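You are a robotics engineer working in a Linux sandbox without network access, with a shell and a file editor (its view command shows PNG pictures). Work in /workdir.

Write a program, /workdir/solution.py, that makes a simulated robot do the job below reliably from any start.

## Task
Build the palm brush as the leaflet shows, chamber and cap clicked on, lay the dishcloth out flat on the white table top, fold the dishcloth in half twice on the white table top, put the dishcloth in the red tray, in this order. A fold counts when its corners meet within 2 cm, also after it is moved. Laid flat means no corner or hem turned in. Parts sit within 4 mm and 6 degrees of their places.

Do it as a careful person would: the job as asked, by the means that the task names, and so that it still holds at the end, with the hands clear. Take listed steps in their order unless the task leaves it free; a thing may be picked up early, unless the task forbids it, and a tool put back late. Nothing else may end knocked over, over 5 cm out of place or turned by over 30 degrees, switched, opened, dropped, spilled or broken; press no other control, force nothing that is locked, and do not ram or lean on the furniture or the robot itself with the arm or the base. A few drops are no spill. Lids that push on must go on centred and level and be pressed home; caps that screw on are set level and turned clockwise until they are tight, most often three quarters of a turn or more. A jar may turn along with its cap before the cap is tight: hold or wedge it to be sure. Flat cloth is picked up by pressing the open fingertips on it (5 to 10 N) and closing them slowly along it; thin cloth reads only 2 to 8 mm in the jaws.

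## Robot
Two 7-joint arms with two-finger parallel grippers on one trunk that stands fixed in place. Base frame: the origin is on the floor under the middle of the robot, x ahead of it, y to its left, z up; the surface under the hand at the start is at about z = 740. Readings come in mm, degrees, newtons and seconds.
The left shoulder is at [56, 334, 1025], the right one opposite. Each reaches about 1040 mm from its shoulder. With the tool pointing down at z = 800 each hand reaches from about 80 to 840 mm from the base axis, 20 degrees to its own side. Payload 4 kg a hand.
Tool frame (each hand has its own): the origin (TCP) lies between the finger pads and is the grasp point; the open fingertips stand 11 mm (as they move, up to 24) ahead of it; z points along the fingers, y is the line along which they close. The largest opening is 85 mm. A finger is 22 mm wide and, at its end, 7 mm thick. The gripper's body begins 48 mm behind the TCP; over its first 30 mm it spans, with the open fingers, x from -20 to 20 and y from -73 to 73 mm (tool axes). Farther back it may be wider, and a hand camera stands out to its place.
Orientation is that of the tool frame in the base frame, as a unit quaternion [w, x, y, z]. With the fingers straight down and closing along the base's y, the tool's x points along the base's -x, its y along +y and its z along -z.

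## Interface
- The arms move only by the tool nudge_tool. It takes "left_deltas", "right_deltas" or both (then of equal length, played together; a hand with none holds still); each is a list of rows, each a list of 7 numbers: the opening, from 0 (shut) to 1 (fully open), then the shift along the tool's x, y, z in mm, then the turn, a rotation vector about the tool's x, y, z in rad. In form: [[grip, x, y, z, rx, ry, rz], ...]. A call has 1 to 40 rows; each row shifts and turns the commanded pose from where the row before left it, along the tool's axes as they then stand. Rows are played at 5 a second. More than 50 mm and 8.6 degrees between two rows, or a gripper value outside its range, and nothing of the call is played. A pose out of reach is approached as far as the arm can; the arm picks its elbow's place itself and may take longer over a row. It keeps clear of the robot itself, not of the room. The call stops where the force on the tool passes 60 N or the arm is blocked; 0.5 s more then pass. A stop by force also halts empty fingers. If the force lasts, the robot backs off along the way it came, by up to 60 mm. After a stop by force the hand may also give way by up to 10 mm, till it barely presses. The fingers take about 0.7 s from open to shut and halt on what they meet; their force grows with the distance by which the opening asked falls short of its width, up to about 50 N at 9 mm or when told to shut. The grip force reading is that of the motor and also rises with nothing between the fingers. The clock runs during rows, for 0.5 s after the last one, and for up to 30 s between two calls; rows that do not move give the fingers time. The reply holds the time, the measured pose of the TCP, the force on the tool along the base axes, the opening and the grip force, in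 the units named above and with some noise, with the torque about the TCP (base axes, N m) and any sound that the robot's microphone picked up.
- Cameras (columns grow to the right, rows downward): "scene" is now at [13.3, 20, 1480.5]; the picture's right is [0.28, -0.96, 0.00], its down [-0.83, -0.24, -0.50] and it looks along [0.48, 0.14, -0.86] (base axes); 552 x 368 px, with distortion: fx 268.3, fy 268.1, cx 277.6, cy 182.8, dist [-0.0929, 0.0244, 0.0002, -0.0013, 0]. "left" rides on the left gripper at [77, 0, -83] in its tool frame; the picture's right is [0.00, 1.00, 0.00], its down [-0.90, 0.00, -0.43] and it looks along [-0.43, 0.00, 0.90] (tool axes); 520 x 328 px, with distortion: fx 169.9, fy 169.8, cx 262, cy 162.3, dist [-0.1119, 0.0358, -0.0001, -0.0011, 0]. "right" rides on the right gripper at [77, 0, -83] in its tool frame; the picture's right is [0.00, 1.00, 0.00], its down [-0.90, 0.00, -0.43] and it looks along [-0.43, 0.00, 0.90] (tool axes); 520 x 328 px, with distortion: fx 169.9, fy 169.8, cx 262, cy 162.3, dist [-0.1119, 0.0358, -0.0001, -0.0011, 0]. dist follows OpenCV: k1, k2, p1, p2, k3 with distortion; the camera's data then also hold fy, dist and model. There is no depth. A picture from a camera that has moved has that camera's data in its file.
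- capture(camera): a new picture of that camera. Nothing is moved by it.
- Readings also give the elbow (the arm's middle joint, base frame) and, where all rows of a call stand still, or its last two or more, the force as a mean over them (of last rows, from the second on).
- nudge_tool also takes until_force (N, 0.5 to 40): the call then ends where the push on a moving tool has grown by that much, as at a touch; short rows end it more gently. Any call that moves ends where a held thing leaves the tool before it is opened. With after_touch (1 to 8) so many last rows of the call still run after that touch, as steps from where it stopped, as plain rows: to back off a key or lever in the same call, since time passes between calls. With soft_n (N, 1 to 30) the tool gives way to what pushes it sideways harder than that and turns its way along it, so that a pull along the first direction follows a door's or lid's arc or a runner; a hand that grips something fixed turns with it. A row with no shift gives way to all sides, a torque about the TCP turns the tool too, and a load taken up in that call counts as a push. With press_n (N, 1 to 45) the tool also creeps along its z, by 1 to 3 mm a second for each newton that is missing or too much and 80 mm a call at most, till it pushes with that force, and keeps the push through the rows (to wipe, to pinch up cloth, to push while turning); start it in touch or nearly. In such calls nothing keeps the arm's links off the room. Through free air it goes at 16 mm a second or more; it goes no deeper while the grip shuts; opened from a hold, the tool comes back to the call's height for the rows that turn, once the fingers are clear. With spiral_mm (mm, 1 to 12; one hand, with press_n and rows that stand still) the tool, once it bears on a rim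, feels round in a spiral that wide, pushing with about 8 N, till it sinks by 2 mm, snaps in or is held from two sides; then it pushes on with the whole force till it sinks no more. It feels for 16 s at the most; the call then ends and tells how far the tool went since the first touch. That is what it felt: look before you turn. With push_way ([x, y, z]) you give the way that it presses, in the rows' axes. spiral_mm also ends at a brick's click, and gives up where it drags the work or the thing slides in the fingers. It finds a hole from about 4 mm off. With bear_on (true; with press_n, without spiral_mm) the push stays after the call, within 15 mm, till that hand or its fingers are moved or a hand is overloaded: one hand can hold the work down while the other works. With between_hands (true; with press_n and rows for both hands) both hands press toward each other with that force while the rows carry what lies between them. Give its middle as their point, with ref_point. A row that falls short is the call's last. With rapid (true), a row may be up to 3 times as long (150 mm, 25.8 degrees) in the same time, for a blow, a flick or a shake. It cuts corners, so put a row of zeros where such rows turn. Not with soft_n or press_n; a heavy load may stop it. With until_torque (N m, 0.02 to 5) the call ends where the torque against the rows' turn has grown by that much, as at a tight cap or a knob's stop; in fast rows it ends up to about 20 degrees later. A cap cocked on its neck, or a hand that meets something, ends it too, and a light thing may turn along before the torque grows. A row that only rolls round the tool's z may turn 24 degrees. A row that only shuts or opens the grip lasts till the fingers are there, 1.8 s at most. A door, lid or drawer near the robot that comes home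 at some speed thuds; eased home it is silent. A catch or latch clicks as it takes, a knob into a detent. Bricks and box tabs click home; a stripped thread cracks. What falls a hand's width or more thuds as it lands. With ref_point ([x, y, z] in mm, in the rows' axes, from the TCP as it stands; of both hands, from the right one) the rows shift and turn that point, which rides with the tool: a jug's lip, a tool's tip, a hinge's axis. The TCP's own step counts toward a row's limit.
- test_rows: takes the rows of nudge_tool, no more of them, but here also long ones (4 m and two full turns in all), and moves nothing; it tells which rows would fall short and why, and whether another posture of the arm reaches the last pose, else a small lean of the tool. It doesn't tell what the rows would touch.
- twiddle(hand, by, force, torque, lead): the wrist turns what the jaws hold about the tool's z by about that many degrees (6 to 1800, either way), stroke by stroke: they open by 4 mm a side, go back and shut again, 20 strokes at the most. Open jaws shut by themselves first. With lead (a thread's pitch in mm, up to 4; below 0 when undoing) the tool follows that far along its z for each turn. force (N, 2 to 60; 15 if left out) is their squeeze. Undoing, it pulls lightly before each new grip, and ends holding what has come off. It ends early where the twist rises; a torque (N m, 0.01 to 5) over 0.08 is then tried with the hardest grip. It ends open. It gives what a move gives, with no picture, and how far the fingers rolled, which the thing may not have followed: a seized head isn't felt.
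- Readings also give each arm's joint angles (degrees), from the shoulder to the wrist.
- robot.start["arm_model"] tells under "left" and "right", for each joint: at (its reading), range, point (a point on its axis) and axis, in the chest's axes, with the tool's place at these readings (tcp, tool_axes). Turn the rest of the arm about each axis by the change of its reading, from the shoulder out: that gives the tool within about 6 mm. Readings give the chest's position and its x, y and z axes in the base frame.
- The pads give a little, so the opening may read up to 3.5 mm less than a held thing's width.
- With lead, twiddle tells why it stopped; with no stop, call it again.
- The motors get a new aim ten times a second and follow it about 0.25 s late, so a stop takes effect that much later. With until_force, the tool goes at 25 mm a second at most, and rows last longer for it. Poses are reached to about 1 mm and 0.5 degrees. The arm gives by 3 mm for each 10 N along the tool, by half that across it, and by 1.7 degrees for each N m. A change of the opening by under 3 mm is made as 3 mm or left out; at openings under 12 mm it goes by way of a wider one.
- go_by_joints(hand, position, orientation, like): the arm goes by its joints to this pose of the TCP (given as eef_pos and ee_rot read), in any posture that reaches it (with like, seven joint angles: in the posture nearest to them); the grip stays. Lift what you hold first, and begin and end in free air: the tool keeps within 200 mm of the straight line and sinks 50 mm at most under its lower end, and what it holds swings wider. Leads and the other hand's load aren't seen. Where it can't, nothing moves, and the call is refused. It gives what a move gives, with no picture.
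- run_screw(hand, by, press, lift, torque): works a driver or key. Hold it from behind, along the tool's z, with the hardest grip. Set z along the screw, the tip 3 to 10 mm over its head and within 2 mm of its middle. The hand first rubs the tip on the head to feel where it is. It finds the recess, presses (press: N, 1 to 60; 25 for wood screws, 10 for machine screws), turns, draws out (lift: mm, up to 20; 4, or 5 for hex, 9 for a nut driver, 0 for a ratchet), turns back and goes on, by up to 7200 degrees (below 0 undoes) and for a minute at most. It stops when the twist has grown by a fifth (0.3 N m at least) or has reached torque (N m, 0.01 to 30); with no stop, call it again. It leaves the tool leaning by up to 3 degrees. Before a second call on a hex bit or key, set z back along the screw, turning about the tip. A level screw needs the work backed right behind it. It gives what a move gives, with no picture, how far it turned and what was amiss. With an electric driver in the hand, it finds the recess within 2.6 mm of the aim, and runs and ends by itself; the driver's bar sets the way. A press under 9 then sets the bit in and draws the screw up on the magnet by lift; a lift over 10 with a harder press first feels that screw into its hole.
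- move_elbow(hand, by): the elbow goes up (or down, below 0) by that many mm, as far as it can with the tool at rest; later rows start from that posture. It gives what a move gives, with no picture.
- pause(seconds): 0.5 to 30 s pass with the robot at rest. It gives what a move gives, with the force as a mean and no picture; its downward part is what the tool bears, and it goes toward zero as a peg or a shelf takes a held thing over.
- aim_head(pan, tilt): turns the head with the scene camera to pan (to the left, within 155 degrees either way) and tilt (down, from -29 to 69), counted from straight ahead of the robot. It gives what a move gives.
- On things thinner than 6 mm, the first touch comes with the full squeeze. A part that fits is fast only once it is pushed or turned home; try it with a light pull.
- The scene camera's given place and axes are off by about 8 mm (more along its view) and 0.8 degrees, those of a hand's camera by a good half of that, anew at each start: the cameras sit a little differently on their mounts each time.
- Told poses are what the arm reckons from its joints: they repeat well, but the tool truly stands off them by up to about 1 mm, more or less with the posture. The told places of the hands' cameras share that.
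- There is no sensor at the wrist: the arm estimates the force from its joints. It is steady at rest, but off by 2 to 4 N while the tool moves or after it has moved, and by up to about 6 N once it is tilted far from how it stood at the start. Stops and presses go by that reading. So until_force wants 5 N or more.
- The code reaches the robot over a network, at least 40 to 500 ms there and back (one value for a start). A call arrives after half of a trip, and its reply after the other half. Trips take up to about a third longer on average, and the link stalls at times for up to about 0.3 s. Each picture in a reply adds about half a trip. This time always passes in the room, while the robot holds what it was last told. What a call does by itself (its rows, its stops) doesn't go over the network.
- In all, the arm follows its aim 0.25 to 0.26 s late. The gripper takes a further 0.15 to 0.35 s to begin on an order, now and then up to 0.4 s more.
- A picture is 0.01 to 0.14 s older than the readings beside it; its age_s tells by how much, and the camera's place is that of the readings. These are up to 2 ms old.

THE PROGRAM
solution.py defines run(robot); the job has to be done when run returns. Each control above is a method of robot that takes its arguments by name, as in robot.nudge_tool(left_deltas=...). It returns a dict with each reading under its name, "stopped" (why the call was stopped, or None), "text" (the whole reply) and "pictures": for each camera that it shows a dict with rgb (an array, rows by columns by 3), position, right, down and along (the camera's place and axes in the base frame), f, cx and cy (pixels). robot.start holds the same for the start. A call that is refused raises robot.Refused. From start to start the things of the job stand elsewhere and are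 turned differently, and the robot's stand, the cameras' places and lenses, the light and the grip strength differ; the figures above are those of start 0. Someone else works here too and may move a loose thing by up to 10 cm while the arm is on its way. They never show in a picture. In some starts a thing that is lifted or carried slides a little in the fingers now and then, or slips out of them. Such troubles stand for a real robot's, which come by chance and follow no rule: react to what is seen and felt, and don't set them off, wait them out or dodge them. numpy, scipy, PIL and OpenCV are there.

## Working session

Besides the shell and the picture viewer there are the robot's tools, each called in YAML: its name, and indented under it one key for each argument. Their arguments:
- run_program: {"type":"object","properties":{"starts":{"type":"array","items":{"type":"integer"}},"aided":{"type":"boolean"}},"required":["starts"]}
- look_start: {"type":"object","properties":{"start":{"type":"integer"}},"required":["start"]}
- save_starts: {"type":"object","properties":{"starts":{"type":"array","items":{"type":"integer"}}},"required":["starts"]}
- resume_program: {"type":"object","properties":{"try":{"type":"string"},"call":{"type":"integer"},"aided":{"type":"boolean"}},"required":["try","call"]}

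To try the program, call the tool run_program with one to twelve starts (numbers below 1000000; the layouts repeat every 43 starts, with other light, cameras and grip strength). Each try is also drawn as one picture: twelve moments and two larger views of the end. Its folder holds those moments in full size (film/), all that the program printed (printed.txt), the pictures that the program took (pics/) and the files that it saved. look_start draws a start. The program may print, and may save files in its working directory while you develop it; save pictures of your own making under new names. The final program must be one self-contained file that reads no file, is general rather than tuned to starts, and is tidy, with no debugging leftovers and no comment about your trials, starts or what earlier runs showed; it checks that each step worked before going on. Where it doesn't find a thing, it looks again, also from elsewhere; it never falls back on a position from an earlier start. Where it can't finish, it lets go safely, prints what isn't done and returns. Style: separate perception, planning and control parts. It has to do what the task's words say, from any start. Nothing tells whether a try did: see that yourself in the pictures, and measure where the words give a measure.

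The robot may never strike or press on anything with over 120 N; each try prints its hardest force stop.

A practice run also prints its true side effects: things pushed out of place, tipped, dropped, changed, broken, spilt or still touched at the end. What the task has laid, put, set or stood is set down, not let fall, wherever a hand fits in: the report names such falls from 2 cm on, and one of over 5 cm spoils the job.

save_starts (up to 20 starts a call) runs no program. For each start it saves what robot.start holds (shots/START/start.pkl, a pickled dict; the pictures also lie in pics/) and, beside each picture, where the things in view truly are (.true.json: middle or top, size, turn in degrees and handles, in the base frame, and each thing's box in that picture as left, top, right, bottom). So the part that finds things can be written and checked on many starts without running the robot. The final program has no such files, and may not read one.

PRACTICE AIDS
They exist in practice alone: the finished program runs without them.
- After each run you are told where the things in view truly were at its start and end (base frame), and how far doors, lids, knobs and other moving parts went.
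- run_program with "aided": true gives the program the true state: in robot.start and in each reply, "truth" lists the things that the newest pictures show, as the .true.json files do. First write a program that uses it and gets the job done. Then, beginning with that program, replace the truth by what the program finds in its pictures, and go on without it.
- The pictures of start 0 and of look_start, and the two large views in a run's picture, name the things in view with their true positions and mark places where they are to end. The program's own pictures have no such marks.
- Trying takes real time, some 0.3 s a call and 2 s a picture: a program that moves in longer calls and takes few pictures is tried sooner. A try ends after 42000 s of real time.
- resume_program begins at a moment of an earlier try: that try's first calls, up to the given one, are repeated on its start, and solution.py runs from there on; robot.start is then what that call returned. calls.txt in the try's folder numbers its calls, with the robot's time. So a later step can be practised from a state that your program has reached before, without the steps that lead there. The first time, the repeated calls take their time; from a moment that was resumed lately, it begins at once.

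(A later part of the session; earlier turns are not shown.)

```bash
cd /workdir && cat d/common.py tools/lib.py f/20_view.py f/25_tray.py f/72_brush.py
```

```text
import pickle, os, re
np.set_printoptions(precision=1,suppress=True,linewidth=200)
def startno(): return int(re.findall(r'start(\d+)',os.getcwd())[-1])
def runno(): return int(re.findall(r'(\d+)_start\d+',os.getcwd())[-1])
TRUTH={}; DEV={}
def note_truth(r):
    t=r.get('truth')
    if t is None: return
    if isinstance(t,dict) and 'things' in t: t=t['things']
    for x in t: TRUTH[x['name']]=x
class Spy:
    """dev wrapper: records truth and pictures"""
    def __init__(s,robot):
        s.r=robot; s.start=robot.start; s.Refused=robot.Refused; s.last=dict(robot.start); s.n=0; s.calls=0; note_truth(robot.start); DEV['spy']=s
    def __getattr__(s,k):
        f=getattr(s.r,k)
        def g(**kw):
            r=f(**kw); note_truth(r); s.calls+=1
            if k=='capture':
                c=kw['camera']; s.n+=1
                pic=dict(r['pictures'][c]); pic['rgb']=np.asarray(pic['rgb'],np.uint8)
                pickle.dump({'cam':c,'pic':pic,'truth':dict(TRUTH),'err':DEV['arms'].mount_error[c].copy(),'read':{a:b for a,b in s.last.items() if a not in('pictures','truth','arm_model')}},open(f'v{s.n:03d}_{c}.pkl','wb'))
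            elif k!='test_rows':
                if k=='go_by_joints': log('  by joints '+str(s.last[kw['hand']+'_joint angles']))
                s.last.update(r)
                x=[x[:150] for x in r['text'].split('\n') if 'reach' in x or 'meet' in x or ('stopped' in x) or 'heard' in x]
                if x: log('  ! '+str(x))
            return r
        return g
def log(text):
    s=DEV['spy']; line=f"{s.last['time']:.0f} c{s.calls} v{s.n} {text}"
    with open('log.txt','a') as f: f.write(line+'\n')
def report(text): log(text)
_init=Arms.__init__
def _i(s,r): DEV['arms']=s; _init(s,r)
Arms.__init__=_i
import glob,pickle,sys,numpy as np,cv2,math
exec('\n'.join(open(f).read() for f in sorted(glob.glob('/workdir/f/*.py'))))
class _T: pass
def load(f,err=None):
    d=pickle.load(open(f,'rb')); c=d['cam']; t=None
    if err is None: err=d.get('err',np.zeros(6))
    if c!='scene':
        t=_T(); t.tcp=np.array(d['read'][c+'_eef_pos']); t.axes=tool_axes(d['read'],c); t.width=d['read'][c+'_grip_width']
    v=View(d['pic'],err,t); v.truth=d['truth']; v.cam=c; v.file=f; v.read=d['read']; v.tool=t; return v
np.set_printoptions(precision=2,suppress=True,linewidth=150)
def G(p): return sorted(glob.glob('/workdir/runs/'+p))
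def sheet(ims,cols,scale=1,out='/workdir/v/a.png'):
    h=max(i.shape[0] for i in ims); w=max(i.shape[1] for i in ims); rows=-(-len(ims)//cols)
    S=np.zeros((rows*h,cols*w,3),np.uint8)
    for k,i in enumerate(ims):
        i=np.clip(i,0,255).astype(np.uint8)
        if i.ndim==2: i=np.dstack([i]*3)
        S[k//cols*h:k//cols*h+i.shape[0],k%cols*w:k%cols*w+i.shape[1]]=i
    cv2.imwrite(out,cv2.resize(S[:,:,::-1],None,fx=scale,fy=scale,interpolation=cv2.INTER_AREA if scale<1 else cv2.INTER_CUBIC))
def crop(v,P,r,z=3):
    u=v.project(np.array(P,float)); im=cv2.getRectSubPix(v.rgb,(2*r,2*r),(float(u[0]),float(u[1]))); return cv2.resize(im,None,fx=z,fy=z,interpolation=cv2.INTER_CUBIC)
def surveys(d):
    """pairs of consecutive left/right views with the cloth, of a run folder"""
    out=[]
    for f in sorted(glob.glob(d+'/v*_left.pkl')):
        n=int(f[-12:-9]); g=f[:-12]+'%03d_right.pkl'%(n+1)
        import os
        if os.path.exists(g): out.append((f,g))
    return out
def cloth_picture(pair,r=200,cell=1.25,draw=None,c=None):
    vs=[load(f) for f in pair]; t=vs[1].truth['dishcloth']; c=np.array(t['centre'][:2]) if c is None else c
    g=grid_of(c-r,c+r,cell)[::-1,::-1]; acc=0; ws=0
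    for v in vs:
        px=v.project(at_height(g,741.)); w=v.shows(px)*np.exp(-np.linalg.norm(g-v.position[:2],axis=-1)/15)+1e-30
        acc=acc+v.sample(px)*w[...,None]; ws=ws+w
    im=np.ascontiguousarray(np.clip(acc/ws[...,None],0,255).astype(np.uint8))
    P=lambda p:(int(round((c[1]+r-p[1])/cell-1)),int(round((c[0]+r-p[0])/cell-1)))
    for k,p in enumerate(t['own_corners']):
        cv2.circle(im,P(p),2,(255,0,0),-1); cv2.putText(im,str(k),(P(p)[0]+4,P(p)[1]),0,.4,(255,0,0))
    cv2.putText(im,pair[0].split('/')[-2]+' '+pair[0][-13:-9]+' %.2f'%t['lies_open'],(3,12),0,.4,(0,0,0))
    if draw: draw(im,P,vs)
    return im
def outline_draw(im,P,vs):
    c=find_cloth(vs,Table(215,-640))
    if c is None: return
    for p in c.outline[::4]: cv2.circle(im,P(p),0,(255,255,0),-1)
    for k in c.extremes():
        cv2.line(im,P(k.place),P(k.place+k.outward*(5+25*k.quality)),(0,255,0),1)
    for m,w,(a,b) in corner_pairs(c)[:1]: cv2.line(im,P(a.place),P(b.place),(255,0,255),1)
# ======================================================================================
# Perception
# ======================================================================================

class View:
    """A picture with the place of its camera; tool is the pose of the hand that carries it."""

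    def __init__(self, picture, mount_error, tool=None):
        self.rgb = np.asarray(picture["rgb"], np.float32)
        self.focal = np.array([picture["f"], picture.get("fy", picture["f"])], float)
        self.centre = np.array([picture["cx"], picture["cy"]], float)
        self.distortion = np.array(picture.get("dist", np.zeros(5)), float)
        self.told_position = np.array(picture["position"], float)
        told = np.array([picture["right"], picture["down"], picture["along"]], float).T
        self.told_axes = Rotation.from_matrix(told).as_matrix()
        self.correct(mount_error)
        self.last_row = self._gripper_rows(tool)
        self.tints = self._tints()

    def _gripper_rows(self, tool):
        """For each column, the row where the gripper may begin."""
        rows, columns = self.rgb.shape[:2]
        if tool is None:
            return np.full(columns, rows - 2.0)
        half, tip = tool.width / 2, finger_reach(tool.width) + 5
        outline = np.array([[22, -100, -50], [15, -half - 16, tip], [15, half + 16, tip], [22, 100, -50],
                            [15, 5 - half, tip], [15, half - 5, tip], [22, 0, -38]])
        u, v = self.project(tool.tcp + outline @ tool.axes.T).T
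        last = np.interp(np.arange(columns), u[:4], v[:4], left=rows, right=rows)
        last[int(u[4]):int(u[5])] = v[6]
        return np.minimum(last, rows - 2.0)

    def _tints(self):
        """Per pixel: red and blue against green, and lightness; logarithms, 0 on the table."""
        red, green, blue = np.moveaxis(np.log(cv2.GaussianBlur(self.rgb, (0, 0), 0.7) + 4), -1, 0)
        tints = np.dstack([red - green, blue - green, green])
        pixels = self.project(at_height(grid_of(*WORK_AREA, 12.0), TABLE_Z))
        table = self.sample(pixels, tints)[self.shows(pixels)]
        table = table[np.abs(table[:, :2]).max(axis=1) < 0.22]
        if len(table) < 10:
            return tints - [0, 0, np.percentile(green, 90)]
        return tints - np.median(table[table[:, 2] >= np.median(table[:, 2])], axis=0)

    def correct(self, mount_error):
        """Apply the camera's error on its mount: a shift and a turn, in its own axes."""
        self.position = self.told_position + self.told_axes @ mount_error[:3]
        self.axes = self.told_axes @ turning(mount_error[3:])

    def project(self, points):
        """Pixels (column, row) of points; far outside the picture for those out of view."""
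        local = (np.asarray(points, float) - self.position) @ self.axes
        depth = np.maximum(local[..., 2], 1e-3)
        x, y = np.clip(local[..., 0] / depth, -4, 4), np.clip(local[..., 1] / depth, -4, 4)
        k1, k2, p1, p2, k3 = self.distortion
        r2 = x * x + y * y
        gain = 1 + r2 * (k1 + r2 * (k2 + r2 * k3))
        bent = np.stack([x * gain + 2 * p1 * x * y + p2 * (r2 + 2 * x * x),
                         y * gain + 2 * p2 * x * y + p1 * (r2 + 2 * y * y)], axis=-1)
        return bent * self.focal + self.centre

    def on_plane(self, pixels, z):
        """Where the rays through these pixels meet the level plane at height z."""
        bent = (np.asarray(pixels, float).reshape(-1, 1, 2) - self.centre) / self.focal
        stop = (cv2.TERM_CRITERIA_COUNT, 25, 0)
        flat = cv2.undistortPointsIter(bent, np.eye(3), self.distortion, None, None, stop)
        rays = at_height(flat[:, 0], 1.0) @ self.axes.T
        return self.position[:2] + rays[:, :2] * ((z - self.position[2]) / rays[:, 2:])

    def sample(self, pixels, image=None):
        pixels = np.asarray(pixels, np.float32)
        return cv2.remap(self.rgb if image is None else image, pixels[..., 0], pixels[..., 1],
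                         cv2.INTER_LINEAR, borderMode=cv2.BORDER_REPLICATE)

    def shows(self, pixels):
        """Which pixels lie in the picture and clear of the gripper."""
        u, v = pixels[..., 0], pixels[..., 1]
        column = np.clip(u, 0, len(self.last_row) - 1).astype(int)
        return (u > 1) & (u < len(self.last_row) - 2) & (v > 1) & (v < self.last_row[column])


class TopView:
    """A picture redrawn as a map of the level plane at height z."""

    def __init__(self, view, z, low, high, cell):
        self.cell = cell
        self.places = grid_of(low, high, cell)
        pixels = view.project(at_height(self.places, z))
        self.seen = view.shows(pixels)
        self.tints = view.sample(pixels, view.tints)
        self.red, self.blue, self.light = np.moveaxis(self.tints, -1, 0)

    def place(self, cells):
        """Places of cells given in OpenCV's order."""
        return self.places[0, 0] + np.asarray(cells, float)[..., ::-1] * self.cell

    def read(self, values, places):
        """The values of a map at these places."""
        rows, columns = np.moveaxis((places - self.places[0, 0]) / self.cell, -1, 0).astype(np.float32)
        return cv2.remap(values.astype(np.float32), columns, rows, cv2.INTER_LINEAR)

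    def ring_mean(self, values, inner, outer):
        """For each cell, the mean of the values from inner to outer mm around it."""
        count = int(outer / self.cell) + 1
        radii = np.linalg.norm(grid_of([-count] * 2, [count + 1] * 2, 1), axis=-1) * self.cell
        ring = ((radii >= inner) & (radii <= outer)).astype(np.float32)
        seen = self.seen.astype(np.float32)
        weight = np.maximum(cv2.filter2D(seen, -1, ring), 0.7 * ring.sum())
        return cv2.filter2D(values.astype(np.float32) * seen, -1, ring) / weight

    def patches(self, mask):
        """The connected patches of a mask, largest first."""
        count, labels, stats, _ = cv2.connectedComponentsWithStats(mask.astype(np.uint8))
        order = 1 + np.argsort(-stats[1:, cv2.CC_STAT_AREA])
        return [labels == label for label in order[:8]]

    def outline(self, patch):
        """The outer edge of a patch, anticlockwise, a point each millimetre."""
        fine = cv2.resize(cv2.GaussianBlur(patch.astype(np.float32), (0, 0), 0.8), None, fx=3, fy=3) > 0.45
        contours = cv2.findContours(fine.astype(np.uint8), cv2.RETR_EXTERNAL, cv2.CHAIN_APPROX_NONE)[0]
        points = gaussian_filter1d(self.place((max(contours, key=len)[:, 0] - 1) / 3), 3, axis=0, mode="wrap")
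        if cv2.contourArea(points.astype(np.float32), oriented=True) < 0:
            points = points[::-1]
        run = np.cumsum(np.linalg.norm(points - np.roll(points, 1, axis=0), axis=1))
        return np.stack([np.interp(np.arange(run[-1]), run, axis, period=run[-1]) for axis in points.T], axis=1)

    def shape(self, operation, mask, size):
        """Open, close, grow or shrink a mask with a disc of this diameter."""
        cells = 2 * int(size / self.cell / 2) + 1
        disc = cv2.getStructuringElement(cv2.MORPH_ELLIPSE, (cells, cells))
        return cv2.morphologyEx(mask.astype(np.uint8), operation, disc).astype(bool)


def ramp(values, low, high):
    """0 at low, 1 at high, and level beyond them."""
    return np.clip((values - low) / (high - low), 0, 1)


def find_edges(view, image, points, outward, reach):
    """Along outward through each point: the pixel where the image falls most, and by how much."""
    offsets = np.linspace(-reach, reach, 49)
    pixels = view.project(points[:, None] + offsets[None, :, None] * outward[:, None])
    profiles = cv2.GaussianBlur(view.sample(pixels, image.astype(np.float32)), (9, 1), 1.5)
    falls = profiles[:, :-2] - profiles[:, 2:]
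    peaks = np.maximum(falls - 0.6 * falls.max(axis=1, keepdims=True), 0)
    peaks *= np.abs(np.arange(47) - falls.argmax(axis=1)[:, None]) < 12
    steps = (peaks * offsets[1:-1]).sum(axis=1) / np.maximum(peaks.sum(axis=1), 1e-9)
    contrast = np.where(peaks > 0, falls, 0).sum(axis=1) * view.shows(pixels).all(axis=1) / 2
    return view.project(points + steps[:, None] * outward), contrast
@dataclass(frozen=True)
class Tray:
    centre: np.ndarray
    yaw: float  # of its longer sides

    @property
    def axes(self):
        return np.array([toward(self.yaw), toward(self.yaw + 90)])

    @property
    def corners(self):
        signs = np.array([[1, 1], [-1, 1], [-1, -1], [1, -1]])
        return self.centre + signs * np.array(TRAY_SIZE) / 2 @ self.axes

    def rim(self):
        """Points along the outside of the rim, and the way out at each."""
        points, outward = [], []
        for a, b in zip(self.corners, np.roll(self.corners, -1, axis=0)):
            points += list(np.linspace(a, b, 21)[2:-2])
            outward += [-left_of(unit(b - a))] * 17
        return at_height(points, TRAY_RIM_Z), at_height(outward, 0.0)


def find_tray(view):
    """The tray as roughly as one picture from afar tells, or None."""
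    top = TopView(view, TRAY_RIM_Z - 6, (150, -450), (800, 500), 3.0)
    for patch in top.patches((top.red > 0.6) & (top.blue > -0.3) & top.seen):
        centre, size, angle = cv2.minAreaRect(cv2.findNonZero(patch.astype(np.uint8)))
        if all(abs(side * top.cell - np.mean(TRAY_SIZE)) < 30 for side in size):
            return Tray(top.place(centre), 90 - angle)
    return None


def fit_tray(views, rough, calibrate=False):
    """Fit the tray's rim to pictures of one camera and, if asked, that camera's mount error.

    Returns the tray, the mount error and the typical misfit in mm.
    """
    def rim_pixels(tray, reach):
        found = [find_edges(view, view.tints[..., 0], *tray.rim(), reach) for view in views]
        return [(pixels[contrast > 0.3], contrast > 0.3) for pixels, contrast in found]

    def misfits(guess, edges):
        points, outward = Tray(guess[:2], guess[2]).rim()
        parts = [guess[3:4] * 0.3, guess[4:7] * 0.15, guess[7:] * 1.5]
        for view, (pixels, good) in zip(views, edges):
            if calibrate:
                view.correct(guess[4:])
            if good.any():
                off = ((view.on_plane(pixels, TRAY_RIM_Z) - points[good, :2]) * outward[good, :2]).sum(1)
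                parts.append(off - guess[3] * (view.position[2] - TRAY_RIM_Z) / view.focal[0])
        return np.concatenate(parts)

    results = []
    for quarter in (0, 90):
        guess = np.array([*rough.centre, rough.yaw + quarter, *np.zeros(7)])
< truncated lines 290-339 >
...e(part, TABLE_Z, avoid=[self.place])
        view = self.lookout.overview()
        known = [(self.place, DISH.diameter / 2, DISH.height),
                 (self.place, below.diameter / 2, below.seat_height + below.height)]
        for other in BRUSH[BRUSH.index(part) + 1:]:
            place = find_part(view, other, avoid=[self.place, source])
            known += [] if place is None else [(place, other.diameter / 2, other.height)]
        self.columns = away_from(find_clutter(view), source, part.diameter / 2 + 22)
        for place, radius, height in known:
            self.columns = away_from(self.columns, place, radius + 15)
        self.columns = np.vstack([self.columns] + [columns_of(place, radius, TABLE_Z + height)
                                                   for place, radius, height in known])
        return at_height(source, TABLE_Z)

    def measure(self, hand, part, place, yaw, width, hanging=0.0):
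        """The exact centre of a part whose underside is at about this place."""
        tip_z = max(place[2] + part.height + 15, TABLE_Z + 65) + hanging
        over = max(tip_z, self.columns[:, 2].max() + 15 + hanging)
        for _ in range(3):
            pose = plan_view(hand, place[:2], tip_z, yaw, width, Obstacles(self.columns, place[:2]))
            self.arms.fly({hand: pose}, over)
            view = self.arms.look(hand)
            rough = find_part(view, part, (place[:2] - 25, place[:2] + 25), place[2])
            centre = None if rough is None else fit_circle(view, part, rough, place[2])
            if centre is None:
                break
            if norm(centre - view.position[:2]) < 14:
                return centre
            place = at_height(centre, place[2])
        raise Trouble(f"the {part.name} is not where it was seen")

    def pick(self, hand, part, take):
        arms = self.arms
        arms.fly({hand: take.raised(38)}, over=arms.pose(hand).tip[2])
        arms.move({hand: take}, step=5.0, within=2.5, until_force=12)
        arms.settle({hand: take})
        self.held = hand, take.spread(part.diameter)
        arms.move({hand: self.held[1].opened(part.diameter - 9)})
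        arms.set_width([hand], part.diameter - 9)
        if abs(arms.width(hand) - part.diameter + 0.6) > 2.5:
            raise Trouble(f"the fingers missed the {part.name}")
        arms.rise([hand], 40)

    def set_down(self, hand, part, below, offset):
        """Set the held part on the one below; offset is the pose for that, less the brush's place."""
        arms, width = self.arms, part.diameter - 9
        self.place = self.measure(hand, below, at_height(self.place, TABLE_Z + below.seat_height),
                                  offset.yaw, width, hanging=part.grip_height)
        if not arms.holds(hand):
            raise Trouble(f"the {part.name} slipped out of the fingers")
        put = offset.shifted(at_height(self.place, 0.0)).spread(part.diameter).opened(width)
        arms.fly({hand: put.raised(30)}, over=put.tip[2] + 30)
        arms.settle({hand: put.raised(19 if part is CAP else 15)})
        arms.press_down(hand, 7, 12)
        short = arms.pose(hand).tcp[2] - put.tcp[2]
        report(f"  set down {short:.1f} high")
        if short > 5.5:
            arms.rise([hand], 25)
            raise Trouble(f"the {part.name} did not go in")
        arms.set_width([hand], part.diameter + 10)
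        self.held = None
        arms.rise([hand], 35)

    def push_home(self, part):
        """Push on the part's top with the fingertips; return the hand that did it."""
        arms = self.arms
        top = at_height(self.place, TABLE_Z + part.seat_height + part.height)
        hand, push = plan_push(top, 26.0 if part is CHAMBER else 6.0, self.columns)
        if norm(arms.pose(hand).tip - top) > 100:
            arms.park()
        arms.fly({hand: push.raised(20)}, over=top[2] + 15)
        arms.settle({hand: push.raised(6)})
        arms.push_until_snap(hand)
        arms.rise([hand], 20)
        return hand

    def let_go(self):
        """Put a part that is still held back where it was taken, and open the hand."""
        if self.held:
            (hand, take), self.held = self.held, None
            if self.arms.holds(hand):
                self.arms.fly({hand: take.raised(20).opened(self.arms.asked_width[hand])},
                              over=self.arms.pose(hand).tip[2])
                self.arms.press_down(hand, 7, 10)
            self.arms.set_width([hand], min(take.width + 16, FULL_OPEN))
            self.arms.rise([hand], 40)
```

run_program:
  starts: [16,29,25,36,31,8]
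  aided: true

```text
start 16: the program ran to its end; ended at 153 s after 62 calls; force stops 0; side effects: none; picture: runs/064_start16/film.png
truly, at the start (base frame, mm): drip dish middle [572.0, 68.0, 756.0], turned -90.0 degrees; drain grid middle [645.0, 156.0, 748.0], turned 85.0 degrees; bristle head middle [679.0, 0.0, 758.0], turned 30.0 degrees; soap chamber middle [669.0, 234.0, 759.0], turned 22.0 degrees; push cap middle [504.0, -42.0, 750.0], turned -47.0 degrees; dishcloth middle [583.0, -246.0, 760.0], its own corners [[555.0, -193.0, 741.0], [529.0, -290.0, 741.0], [643.0, -319.0, 741.0], [662.0, -128.0, 741.0]], 34% lying open; white table top top [610.0, 200.0, 740.0], turned 90.0 degrees; set tray top [364.0, 125.0, 744.0], turned -86.0 degrees; sandal soap middle [455.0, 365.0, 749.0], turned -81.0 degrees; rose soap middle [370.0, 365.0, 749.0], turned -95.0 degrees; red tray middle [364.0, 125.0, 754.0], turned -86.0 degrees; sampler box right back ear middle [511.0, 464.0, 741.0], turned to 0.0 degrees (shut 90.0, open 0.0); sampler box right side middle [422.0, 464.0, 741.0], turned to -0.0 degrees (shut 90.0, open 0.0); sampler box right lid wing middle [598.0, 475.0, 741.0], turned to 0.0 degrees (shut 90.0, open 0.0); sampler box right front ear middle [332.0, 464.0, 741.0], turned to -0.0 degrees (shut 90.0, open 0.0); brush leaflet middle [871.0, 61.0, 873.0], turned -88.0 degrees
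truly, at the end (base frame, mm): drip dish middle [572.0, 68.0, 756.0], turned -90.0 degrees; drain grid middle [645.0, 156.0, 748.0], turned 85.0 degrees; bristle head middle [679.0, 0.0, 758.0], turned 30.0 degrees; soap chamber middle [669.0, 234.0, 759.0], turned 22.0 degrees; push cap middle [504.0, -42.0, 750.0], turned -47.0 degrees; dishcloth middle [446.0, -189.0, 747.0], its own corners [[372.0, -51.0, 754.0], [469.0, -229.0, 741.0], [377.0, -372.0, 751.0], [544.0, -156.0, 741.0]], 41% lying open; white table top top [610.0, 200.0, 740.0], turned 90.0 degrees; set tray top [364.0, 125.0, 744.0], turned -86.0 degrees; red tray middle [364.0, 125.0, 754.0], turned -86.0 degrees; sweeper cover middle [580.0, -630.0, 757.0], turned -90.0 degrees; dust pan middle [705.0, -630.0, 756.0], turned -90.0 degrees; brush leaflet middle [871.0, 61.0, 873.0], turned -88.0 degrees; dust pan middle [775.0, -630.0, 756.0], turned -90.0 degrees
truly, parts that move: sampler box right back ear turns from 90 (shut) to 0 (open) degrees: 0 at the start, 0 to 0 on the way, 0 at the end; sampler box right side turns from 90 (shut) to 0 (open) degrees: -0 at the start, -0 to -0 on the way, -0 at the end; sampler box right lid wing turns from 90 (shut) to 0 (open) degrees: 0 at the start, 0 to 0 on the way, 0 at the end; sampler box right front ear turns from 90 (shut) to 0 (open) degrees: -0 at the start, -0 to -0 on the way, -0 at the end; sampler box front wall turns from 90 (shut) to 0 (open) degrees: -0 at the start, -0 to -0 on the way, -0 at the end; sampler box left side turns from 90 (shut) to 0 (open) degrees: -0 at the start, -0 to -0 on the way, -0 at the end; sampler box wall top turns from 90 (shut) to 0 (open) degrees: -0 at the start, -0 to -0 on the way, -0 at the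 end; sampler box left front ear turns from 90 (shut) to 0 (open) degrees: -0 at the start, -0 to -0 on the way, -0 at the end

start 29: the program ran to its end; ended at 159 s after 71 calls; force stops 0; side effects: none; picture: runs/064_start29/film.png
truly, at the start (base frame, mm): drip dish middle [519.0, 78.0, 756.0], turned -76.0 degrees; drain grid middle [657.0, 192.0, 748.0], turned 64.0 degrees; bristle head middle [525.0, 211.0, 758.0], turned -78.0 degrees; soap chamber middle [697.0, 296.0, 759.0], turned -105.0 degrees; push cap middle [663.0, 17.0, 750.0], turned 42.0 degrees; dishcloth middle [545.0, -290.0, 758.0], its own corners [[470.0, -266.0, 741.0], [529.0, -352.0, 741.0], [639.0, -289.0, 745.0], [550.0, -158.0, 741.0]], 29% lying open; white table top top [610.0, 150.0, 740.0], turned 90.0 degrees; set tray top [341.0, 113.0, 744.0], turned -96.0 degrees; sandal soap middle [455.0, 315.0, 749.0], turned -81.0 degrees; rose soap middle [370.0, 315.0, 749.0], turned -95.0 degrees; sampler box right side middle [422.0, 414.0, 741.0], turned to -0.0 degrees (shut 90.0, open 0.0); sampler box right back ear middle [511.0, 414.0, 741.0], turned to 0.0 degrees (shut 90.0, open 0.0); sampler box right front ear middle [332.0, 414.0, 741.0], turned to -0.0 degrees (shut 90.0, open 0.0); sampler box right lid wing middle [598.0, 425.0, 741.0], turned to 0.0 degrees (shut 90.0, open 0.0); red tray middle [341.0, 113.0, 754.0], turned -96.0 degrees; sampler box middle [422.0, 520.0, 741.0], turned -90.0 degrees
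truly, at the end (base frame, mm): drip dish middle [519.0, 78.0, 756.0], turned -76.0 degrees; drain grid middle [657.0, 192.0, 748.0], turned 64.0 degrees; bristle head middle [525.0, 211.0, 758.0], turned -78.0 degrees; soap chamber middle [697.0, 296.0, 759.0], turned -105.0 degrees; push cap middle [663.0, 17.0, 750.0], turned 42.0 degrees; dishcloth middle [511.0, -219.0, 741.0], its own corners [[345.0, -341.0, 741.0], [633.0, -379.0, 742.0], [677.0, -101.0, 741.0], [394.0, -50.0, 741.0]], 98% lying open; white table top top [610.0, 150.0, 740.0], turned 90.0 degrees; set tray top [341.0, 113.0, 744.0], turned -96.0 degrees; red tray middle [341.0, 113.0, 754.0], turned -96.0 degrees; sweeper cover middle [580.0, -680.0, 757.0], turned -90.0 degrees; brush leaflet middle [873.0, -41.0, 873.0], turned -85.0 degrees; dust pan middle [705.0, -680.0, 756.0], turned -90.0 degrees; sandal soap middle [455.0, 315.0, 749.0], turned -81.0 degrees; rose soap middle [370.0, 315.0, 749.0], turned -95.0 degrees; dust pan middle [775.0, -680.0, 756.0], turned -90.0 degrees
truly, parts that move: sampler box right side turns from 90 (shut) to 0 (open) degrees: -0 at the start, -0 to -0 on the way, -0 at the end; sampler box right back ear turns from 90 (shut) to 0 (open) degrees: 0 at the start, 0 to 0 on the way, 0 at the end; sampler box right front ear turns from 90 (shut) to 0 (open) degrees: -0 at the start, -0 to -0 on the way, -0 at the end; sampler box right lid wing turns from 90 (shut) to 0 (open) degrees: 0 at the start, 0 to 0 on the way, 0 at the end; sampler box left side turns from 90 (shut) to 0 (open) degrees: -0 at the start, -0 to -0 on the way, -0 at the end; sampler box left front ear turns from 90 (shut) to 0 (open) degrees: -0 at the start, -0 to -0 on the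 way, -0 at the end; sampler box front wall turns from 90 (shut) to 0 (open) degrees: -0 at the start, -0 to -0 on the way, -0 at the end; sampler box wall top turns from 90 (shut) to 0 (open) degrees: -0 at the start, -0 to -0 on the way, -0 at the end

start 25: the program ran to its end; ended at 142 s after 67 calls; force stops 0; side effects: none; picture: runs/064_start25/film.png
truly, at the start (base frame, mm): drip dish middle [630.0, 40.0, 756.0], turned -74.0 degrees; drain grid middle [651.0, 238.0, 748.0], turned -43.0 degrees; bristle head middle [504.0, 68.0, 758.0], turned -110.0 degrees; soap chamber middle [547.0, 168.0, 759.0], turned -127.0 degrees; push cap middle [491.0, -38.0, 750.0], turned 128.0 degrees; dishcloth middle [565.0, -282.0, 761.0], its own corners [[509.0, -242.0, 741.0], [536.0, -343.0, 746.0], [641.0, -319.0, 741.0], [569.0, -166.0, 741.0]], 28% lying open; white table top top [610.0, 150.0, 740.0], turned 90.0 degrees; set tray top [336.0, 57.0, 744.0], turned -86.0 degrees; sandal soap middle [455.0, 315.0, 749.0], turned -81.0 degrees; rose soap middle [370.0, 315.0, 749.0], turned -95.0 degrees; sampler box right back ear middle [511.0, 414.0, 741.0], turned to 0.0 degrees (shut 90.0, open 0.0); sampler box right side middle [422.0, 414.0, 741.0], turned to -0.0 degrees (shut 90.0, open 0.0); red tray middle [336.0, 57.0, 754.0], turned -86.0 degrees; sampler box right lid wing middle [598.0, 425.0, 741.0], turned to 0.0 degrees (shut 90.0, open 0.0); sampler box right front ear middle [332.0, 414.0, 741.0], turned to -0.0 degrees (shut 90.0, open 0.0); sampler box back wall middle [511.0, 520.0, 741.0], turned to -0.0 degrees (shut 90.0, open 0.0)
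truly, at the end (base frame, mm): drip dish middle [630.0, 40.0, 756.0], turned -74.0 degrees; drain grid middle [651.0, 238.0, 748.0], turned -43.0 degrees; bristle head middle [504.0, 68.0, 758.0], turned -110.0 degrees; soap chamber middle [547.0, 168.0, 759.0], turned -127.0 degrees; push cap middle [491.0, -38.0, 750.0], turned 128.0 degrees; dishcloth middle [496.0, -237.0, 742.0], its own corners [[353.0, -384.0, 741.0], [648.0, -377.0, 741.0], [637.0, -84.0, 741.0], [348.0, -95.0, 741.0]], 98% lying open; white table top top [610.0, 150.0, 740.0], turned 90.0 degrees; set tray top [336.0, 57.0, 744.0], turned -86.0 degrees; red tray middle [336.0, 57.0, 754.0], turned -86.0 degrees; brush leaflet middle [819.0, -117.0, 873.0], turned -97.0 degrees; sweeper cover middle [580.0, -680.0, 757.0], turned -90.0 degrees; dust pan middle [705.0, -680.0, 756.0], turned -90.0 degrees; sandal soap middle [455.0, 315.0, 749.0], turned -81.0 degrees; dust pan middle [775.0, -680.0, 756.0], turned -90.0 degrees; rose soap middle [370.0, 315.0, 749.0], turned -95.0 degrees
truly, parts that move: sampler box right back ear turns from 90 (shut) to 0 (open) degrees: 0 at the start, 0 to 0 on the way, 0 at the end; sampler box right side turns from 90 (shut) to 0 (open) degrees: -0 at the start, -0 to -0 on the way, -0 at the end; sampler box right lid wing turns from 90 (shut) to 0 (open) degrees: 0 at the start, 0 to 0 on the way, 0 at the end; sampler box right front ear turns from 90 (shut) to 0 (open) degrees: -0 at the start, -0 to -0 on the way, -0 at the end; sampler box back wall turns from 90 (shut) to 0 (open) degrees: -0 at the start, -0 to -0 on the way, -0 at the end; sampler box left side turns from 90 (shut) to 0 (open) degrees: -0 at the start, -0 to -0 on the way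, -0 at the end; sampler box left front ear turns from 90 (shut) to 0 (open) degrees: -0 at the start, -0 to -0 on the way, -0 at the end; sampler box front wall turns from 90 (shut) to 0 (open) degrees: -0 at the start, -0 to -0 on the way, -0 at the end

start 36: the program ran to its end; ended at 143 s after 73 calls; force stops 0; side effects: none; picture: runs/064_start36/film.png
truly, at the start (base frame, mm): drip dish middle [550.0, -3.0, 756.0], turned -112.0 degrees; drain grid middle [558.0, 276.0, 748.0], turned 143.0 degrees; bristle head middle [702.0, -67.0, 758.0], turned -53.0 degrees; soap chamber middle [605.0, 177.0, 759.0], turned -60.0 degrees; push cap middle [722.0, 135.0, 750.0], turned -124.0 degrees; dishcloth middle [583.0, -299.0, 758.0], its own corners [[531.0, -246.0, 741.0], [541.0, -351.0, 741.0], [665.0, -371.0, 741.0], [682.0, -178.0, 741.0]], 39% lying open; white table top top [610.0, 150.0, 740.0], turned 90.0 degrees; set tray top [342.0, 11.0, 744.0], turned -92.0 degrees; sandal soap middle [455.0, 315.0, 749.0], turned -81.0 degrees; rose soap middle [370.0, 315.0, 749.0], turned -95.0 degrees; sampler box right back ear middle [511.0, 414.0, 741.0], turned to 0.0 degrees (shut 90.0, open 0.0); red tray middle [342.0, 11.0, 754.0], turned -92.0 degrees; sampler box right side middle [422.0, 414.0, 741.0], turned to -0.0 degrees (shut 90.0, open 0.0); sampler box right lid wing middle [598.0, 425.0, 741.0], turned to 0.0 degrees (shut 90.0, open 0.0); sampler box right front ear middle [332.0, 414.0, 741.0], turned to -0.0 degrees (shut 90.0, open 0.0); brush leaflet middle [885.0, -17.0, 873.0], turned -82.0 degrees
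truly, at the end (base frame, mm): drip dish middle [550.0, -3.0, 756.0], turned -112.0 degrees; drain grid middle [558.0, 276.0, 748.0], turned 143.0 degrees; bristle head middle [702.0, -67.0, 758.0], turned -53.0 degrees; soap chamber middle [605.0, 177.0, 759.0], turned -60.0 degrees; push cap middle [722.0, 135.0, 750.0], turned -124.0 degrees; dishcloth middle [553.0, -313.0, 745.0], its own corners [[375.0, -274.0, 741.0], [551.0, -417.0, 741.0], [549.0, -301.0, 741.0], [618.0, -123.0, 741.0]], 66% lying open; white table top top [610.0, 150.0, 740.0], turned 90.0 degrees; set tray top [342.0, 11.0, 744.0], turned -92.0 degrees; red tray middle [342.0, 11.0, 754.0], turned -92.0 degrees; sweeper cover middle [580.0, -680.0, 757.0], turned -90.0 degrees; dust pan middle [705.0, -680.0, 756.0], turned -90.0 degrees; brush leaflet middle [885.0, -17.0, 873.0], turned -82.0 degrees; dust pan middle [775.0, -680.0, 756.0], turned -90.0 degrees
truly, parts that move: sampler box right back ear turns from 90 (shut) to 0 (open) degrees: 0 at the start, 0 to 0 on the way, 0 at the end; sampler box right side turns from 90 (shut) to 0 (open) degrees: -0 at the start, -0 to -0 on the way, -0 at the end; sampler box right lid wing turns from 90 (shut) to 0 (open) degrees: 0 at the start, 0 to 0 on the way, 0 at the end; sampler box right front ear turns from 90 (shut) to 0 (open) degrees: -0 at the start, -0 to -0 on the way, -0 at the end; sampler box left side turns from 90 (shut) to 0 (open) degrees: -0 at the start, -0 to -0 on the way, -0 at the end; sampler box left front ear turns from 90 (shut) to 0 (open) degrees: -0 at the start, -0 to -0 on the way, -0 at the end; sampler box front wall turns from 90 (shut) to 0 (open) degrees: -0 at the start, -0 to -0 on the way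, -0 at the end; sampler box wall top turns from 90 (shut) to 0 (open) degrees: -0 at the start, -0 to -0 on the way, -0 at the end

start 31: the program ran to its end; ended at 165 s after 70 calls; force stops 0; side effects: none; picture: runs/064_start31/film.png
truly, at the start (base frame, mm): drip dish middle [587.0, 86.0, 756.0], turned 0.0 degrees; drain grid middle [577.0, 191.0, 748.0], turned -119.0 degrees; bristle head middle [696.0, 87.0, 758.0], turned 53.0 degrees; soap chamber middle [610.0, -13.0, 759.0], turned -144.0 degrees; push cap middle [447.0, 219.0, 750.0], turned -142.0 degrees; dishcloth middle [566.0, -274.0, 759.0], its own corners [[537.0, -261.0, 741.0], [533.0, -343.0, 741.0], [664.0, -354.0, 741.0], [664.0, -174.0, 741.0]], 30% lying open; white table top top [610.0, 150.0, 740.0], turned 90.0 degrees; set tray top [406.0, 50.0, 744.0], turned -94.0 degrees; sandal soap middle [455.0, 315.0, 749.0], turned -81.0 degrees; rose soap middle [370.0, 315.0, 749.0], turned -95.0 degrees; sampler box right back ear middle [511.0, 414.0, 741.0], turned to 0.0 degrees (shut 90.0, open 0.0); sampler box right side middle [422.0, 414.0, 741.0], turned to -0.0 degrees (shut 90.0, open 0.0); sampler box right lid wing middle [598.0, 425.0, 741.0], turned to 0.0 degrees (shut 90.0, open 0.0); red tray middle [406.0, 50.0, 754.0], turned -94.0 degrees; sampler box right front ear middle [332.0, 414.0, 741.0], turned to -0.0 degrees (shut 90.0, open 0.0); sampler box back wall middle [511.0, 520.0, 741.0], turned to -0.0 degrees (shut 90.0, open 0.0)
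truly, at the end (base frame, mm): drip dish middle [587.0, 86.0, 756.0], turned 0.0 degrees; drain grid middle [577.0, 191.0, 748.0], turned -119.0 degrees; bristle head middle [696.0, 87.0, 758.0], turned 53.0 degrees; soap chamber middle [610.0, -13.0, 759.0], turned -144.0 degrees; push cap middle [447.0, 219.0, 750.0], turned -142.0 degrees; dishcloth middle [261.0, -337.0, 752.0], its own corners [[377.0, -273.0, 741.0], [210.0, -445.0, 750.0], [294.0, -421.0, 748.0], [209.0, -338.0, 726.0]], 29% lying open; white table top top [610.0, 150.0, 740.0], turned 90.0 degrees; set tray top [406.0, 50.0, 744.0], turned -94.0 degrees; red tray middle [406.0, 50.0, 754.0], turned -94.0 degrees; sweeper cover middle [580.0, -680.0, 757.0], turned -90.0 degrees
truly, parts that move: sampler box right back ear turns from 90 (shut) to 0 (open) degrees: 0 at the start, 0 to 0 on the way, 0 at the end; sampler box right side turns from 90 (shut) to 0 (open) degrees: -0 at the start, -0 to -0 on the way, -0 at the end; sampler box right lid wing turns from 90 (shut) to 0 (open) degrees: 0 at the start, 0 to 0 on the way, 0 at the end; sampler box right front ear turns from 90 (shut) to 0 (open) degrees: -0 at the start, -0 to -0 on the way, -0 at the end; sampler box back wall turns from 90 (shut) to 0 (open) degrees: -0 at the start, -0 to -0 on the way, -0 at the end; sampler box left side turns from 90 (shut) to 0 (open) degrees: -0 at the start, -0 to -0 on the way, -0 at the end; sampler box left front ear turns from 90 (shut) to 0 (open) degrees: -0 at the start, -0 to -0 on the way, -0 at the end; sampler box front wall turns from 90 (shut) to 0 (open) degrees: -0 at the start, -0 to -0 on the way, -0 at the end

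start 8: the program ran to its end; ended at 116 s after 51 calls; force stops 0; side effects: none; picture: runs/064_start8/film.png
truly, at the start (base frame, mm): drip dish middle [572.0, 84.0, 756.0], turned 46.0 degrees; drain grid middle [724.0, 136.0, 748.0], turned 85.0 degrees; bristle head middle [627.0, -40.0, 758.0], turned -145.0 degrees; soap chamber middle [473.0, -97.0, 759.0], turned -10.0 degrees; push cap middle [602.0, 301.0, 750.0], turned -128.0 degrees; dishcloth middle [569.0, -280.0, 762.0], its own corners [[532.0, -222.0, 741.0], [527.0, -336.0, 746.0], [654.0, -329.0, 741.0], [658.0, -180.0, 754.0]], 25% lying open; white table top top [610.0, 150.0, 740.0], turned 90.0 degrees; set tray top [344.0, 89.0, 744.0], turned -94.0 degrees; sandal soap middle [455.0, 315.0, 749.0], turned -81.0 degrees; rose soap middle [370.0, 315.0, 749.0], turned -95.0 degrees; red tray middle [344.0, 89.0, 754.0], turned -94.0 degrees; sampler box right side middle [422.0, 414.0, 741.0], turned to -0.0 degrees (shut 90.0, open 0.0); sampler box right front ear middle [332.0, 414.0, 741.0], turned to -0.0 degrees (shut 90.0, open 0.0); sampler box right back ear middle [511.0, 414.0, 741.0], turned to 0.0 degrees (shut 90.0, open 0.0)
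truly, at the end (base frame, mm): drip dish middle [572.0, 84.0, 756.0], turned 46.0 degrees; drain grid middle [724.0, 136.0, 748.0], turned 85.0 degrees; bristle head middle [627.0, -40.0, 758.0], turned -145.0 degrees; soap chamber middle [473.0, -97.0, 759.0], turned -10.0 degrees; push cap middle [602.0, 301.0, 750.0], turned -128.0 degrees; dishcloth middle [443.0, -245.0, 747.0], its own corners [[320.0, -123.0, 741.0], [334.0, -299.0, 742.0], [548.0, -401.0, 743.0], [533.0, -153.0, 742.0]], 69% lying open; white table top top [610.0, 150.0, 740.0], turned 90.0 degrees; set tray top [344.0, 89.0, 744.0], turned -94.0 degrees; red tray middle [344.0, 89.0, 754.0], turned -94.0 degrees; sweeper cover middle [580.0, -680.0, 757.0], turned -90.0 degrees; dust pan middle [705.0, -680.0, 756.0], turned -90.0 degrees
truly, parts that move: sampler box right side turns from 90 (shut) to 0 (open) degrees: -0 at the start, -0 to -0 on the way, -0 at the end; sampler box right front ear turns from 90 (shut) to 0 (open) degrees: -0 at the start, -0 to -0 on the way, -0 at the end; sampler box right back ear turns from 90 (shut) to 0 (open) degrees: 0 at the start, 0 to 0 on the way, 0 at the end; sampler box left side turns from 90 (shut) to 0 (open) degrees: -0 at the start, -0 to -0 on the way, -0 at the end; sampler box left front ear turns from 90 (shut) to 0 (open) degrees: -0 at the start, -0 to -0 on the way, -0 at the end; sampler box front wall turns from 90 (shut) to 0 (open) degrees: -0 at the start, -0 to -0 on the way, -0 at the end; sampler box wall top turns from 90 (shut) to 0 (open) degrees: -0 at the start, -0 to -0 on the way, -0 at the end; sampler box left back ear turns from 90 (shut) to 0 (open) degrees: 0 at the start, 0 to 0 on the way, 0 at the end
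```

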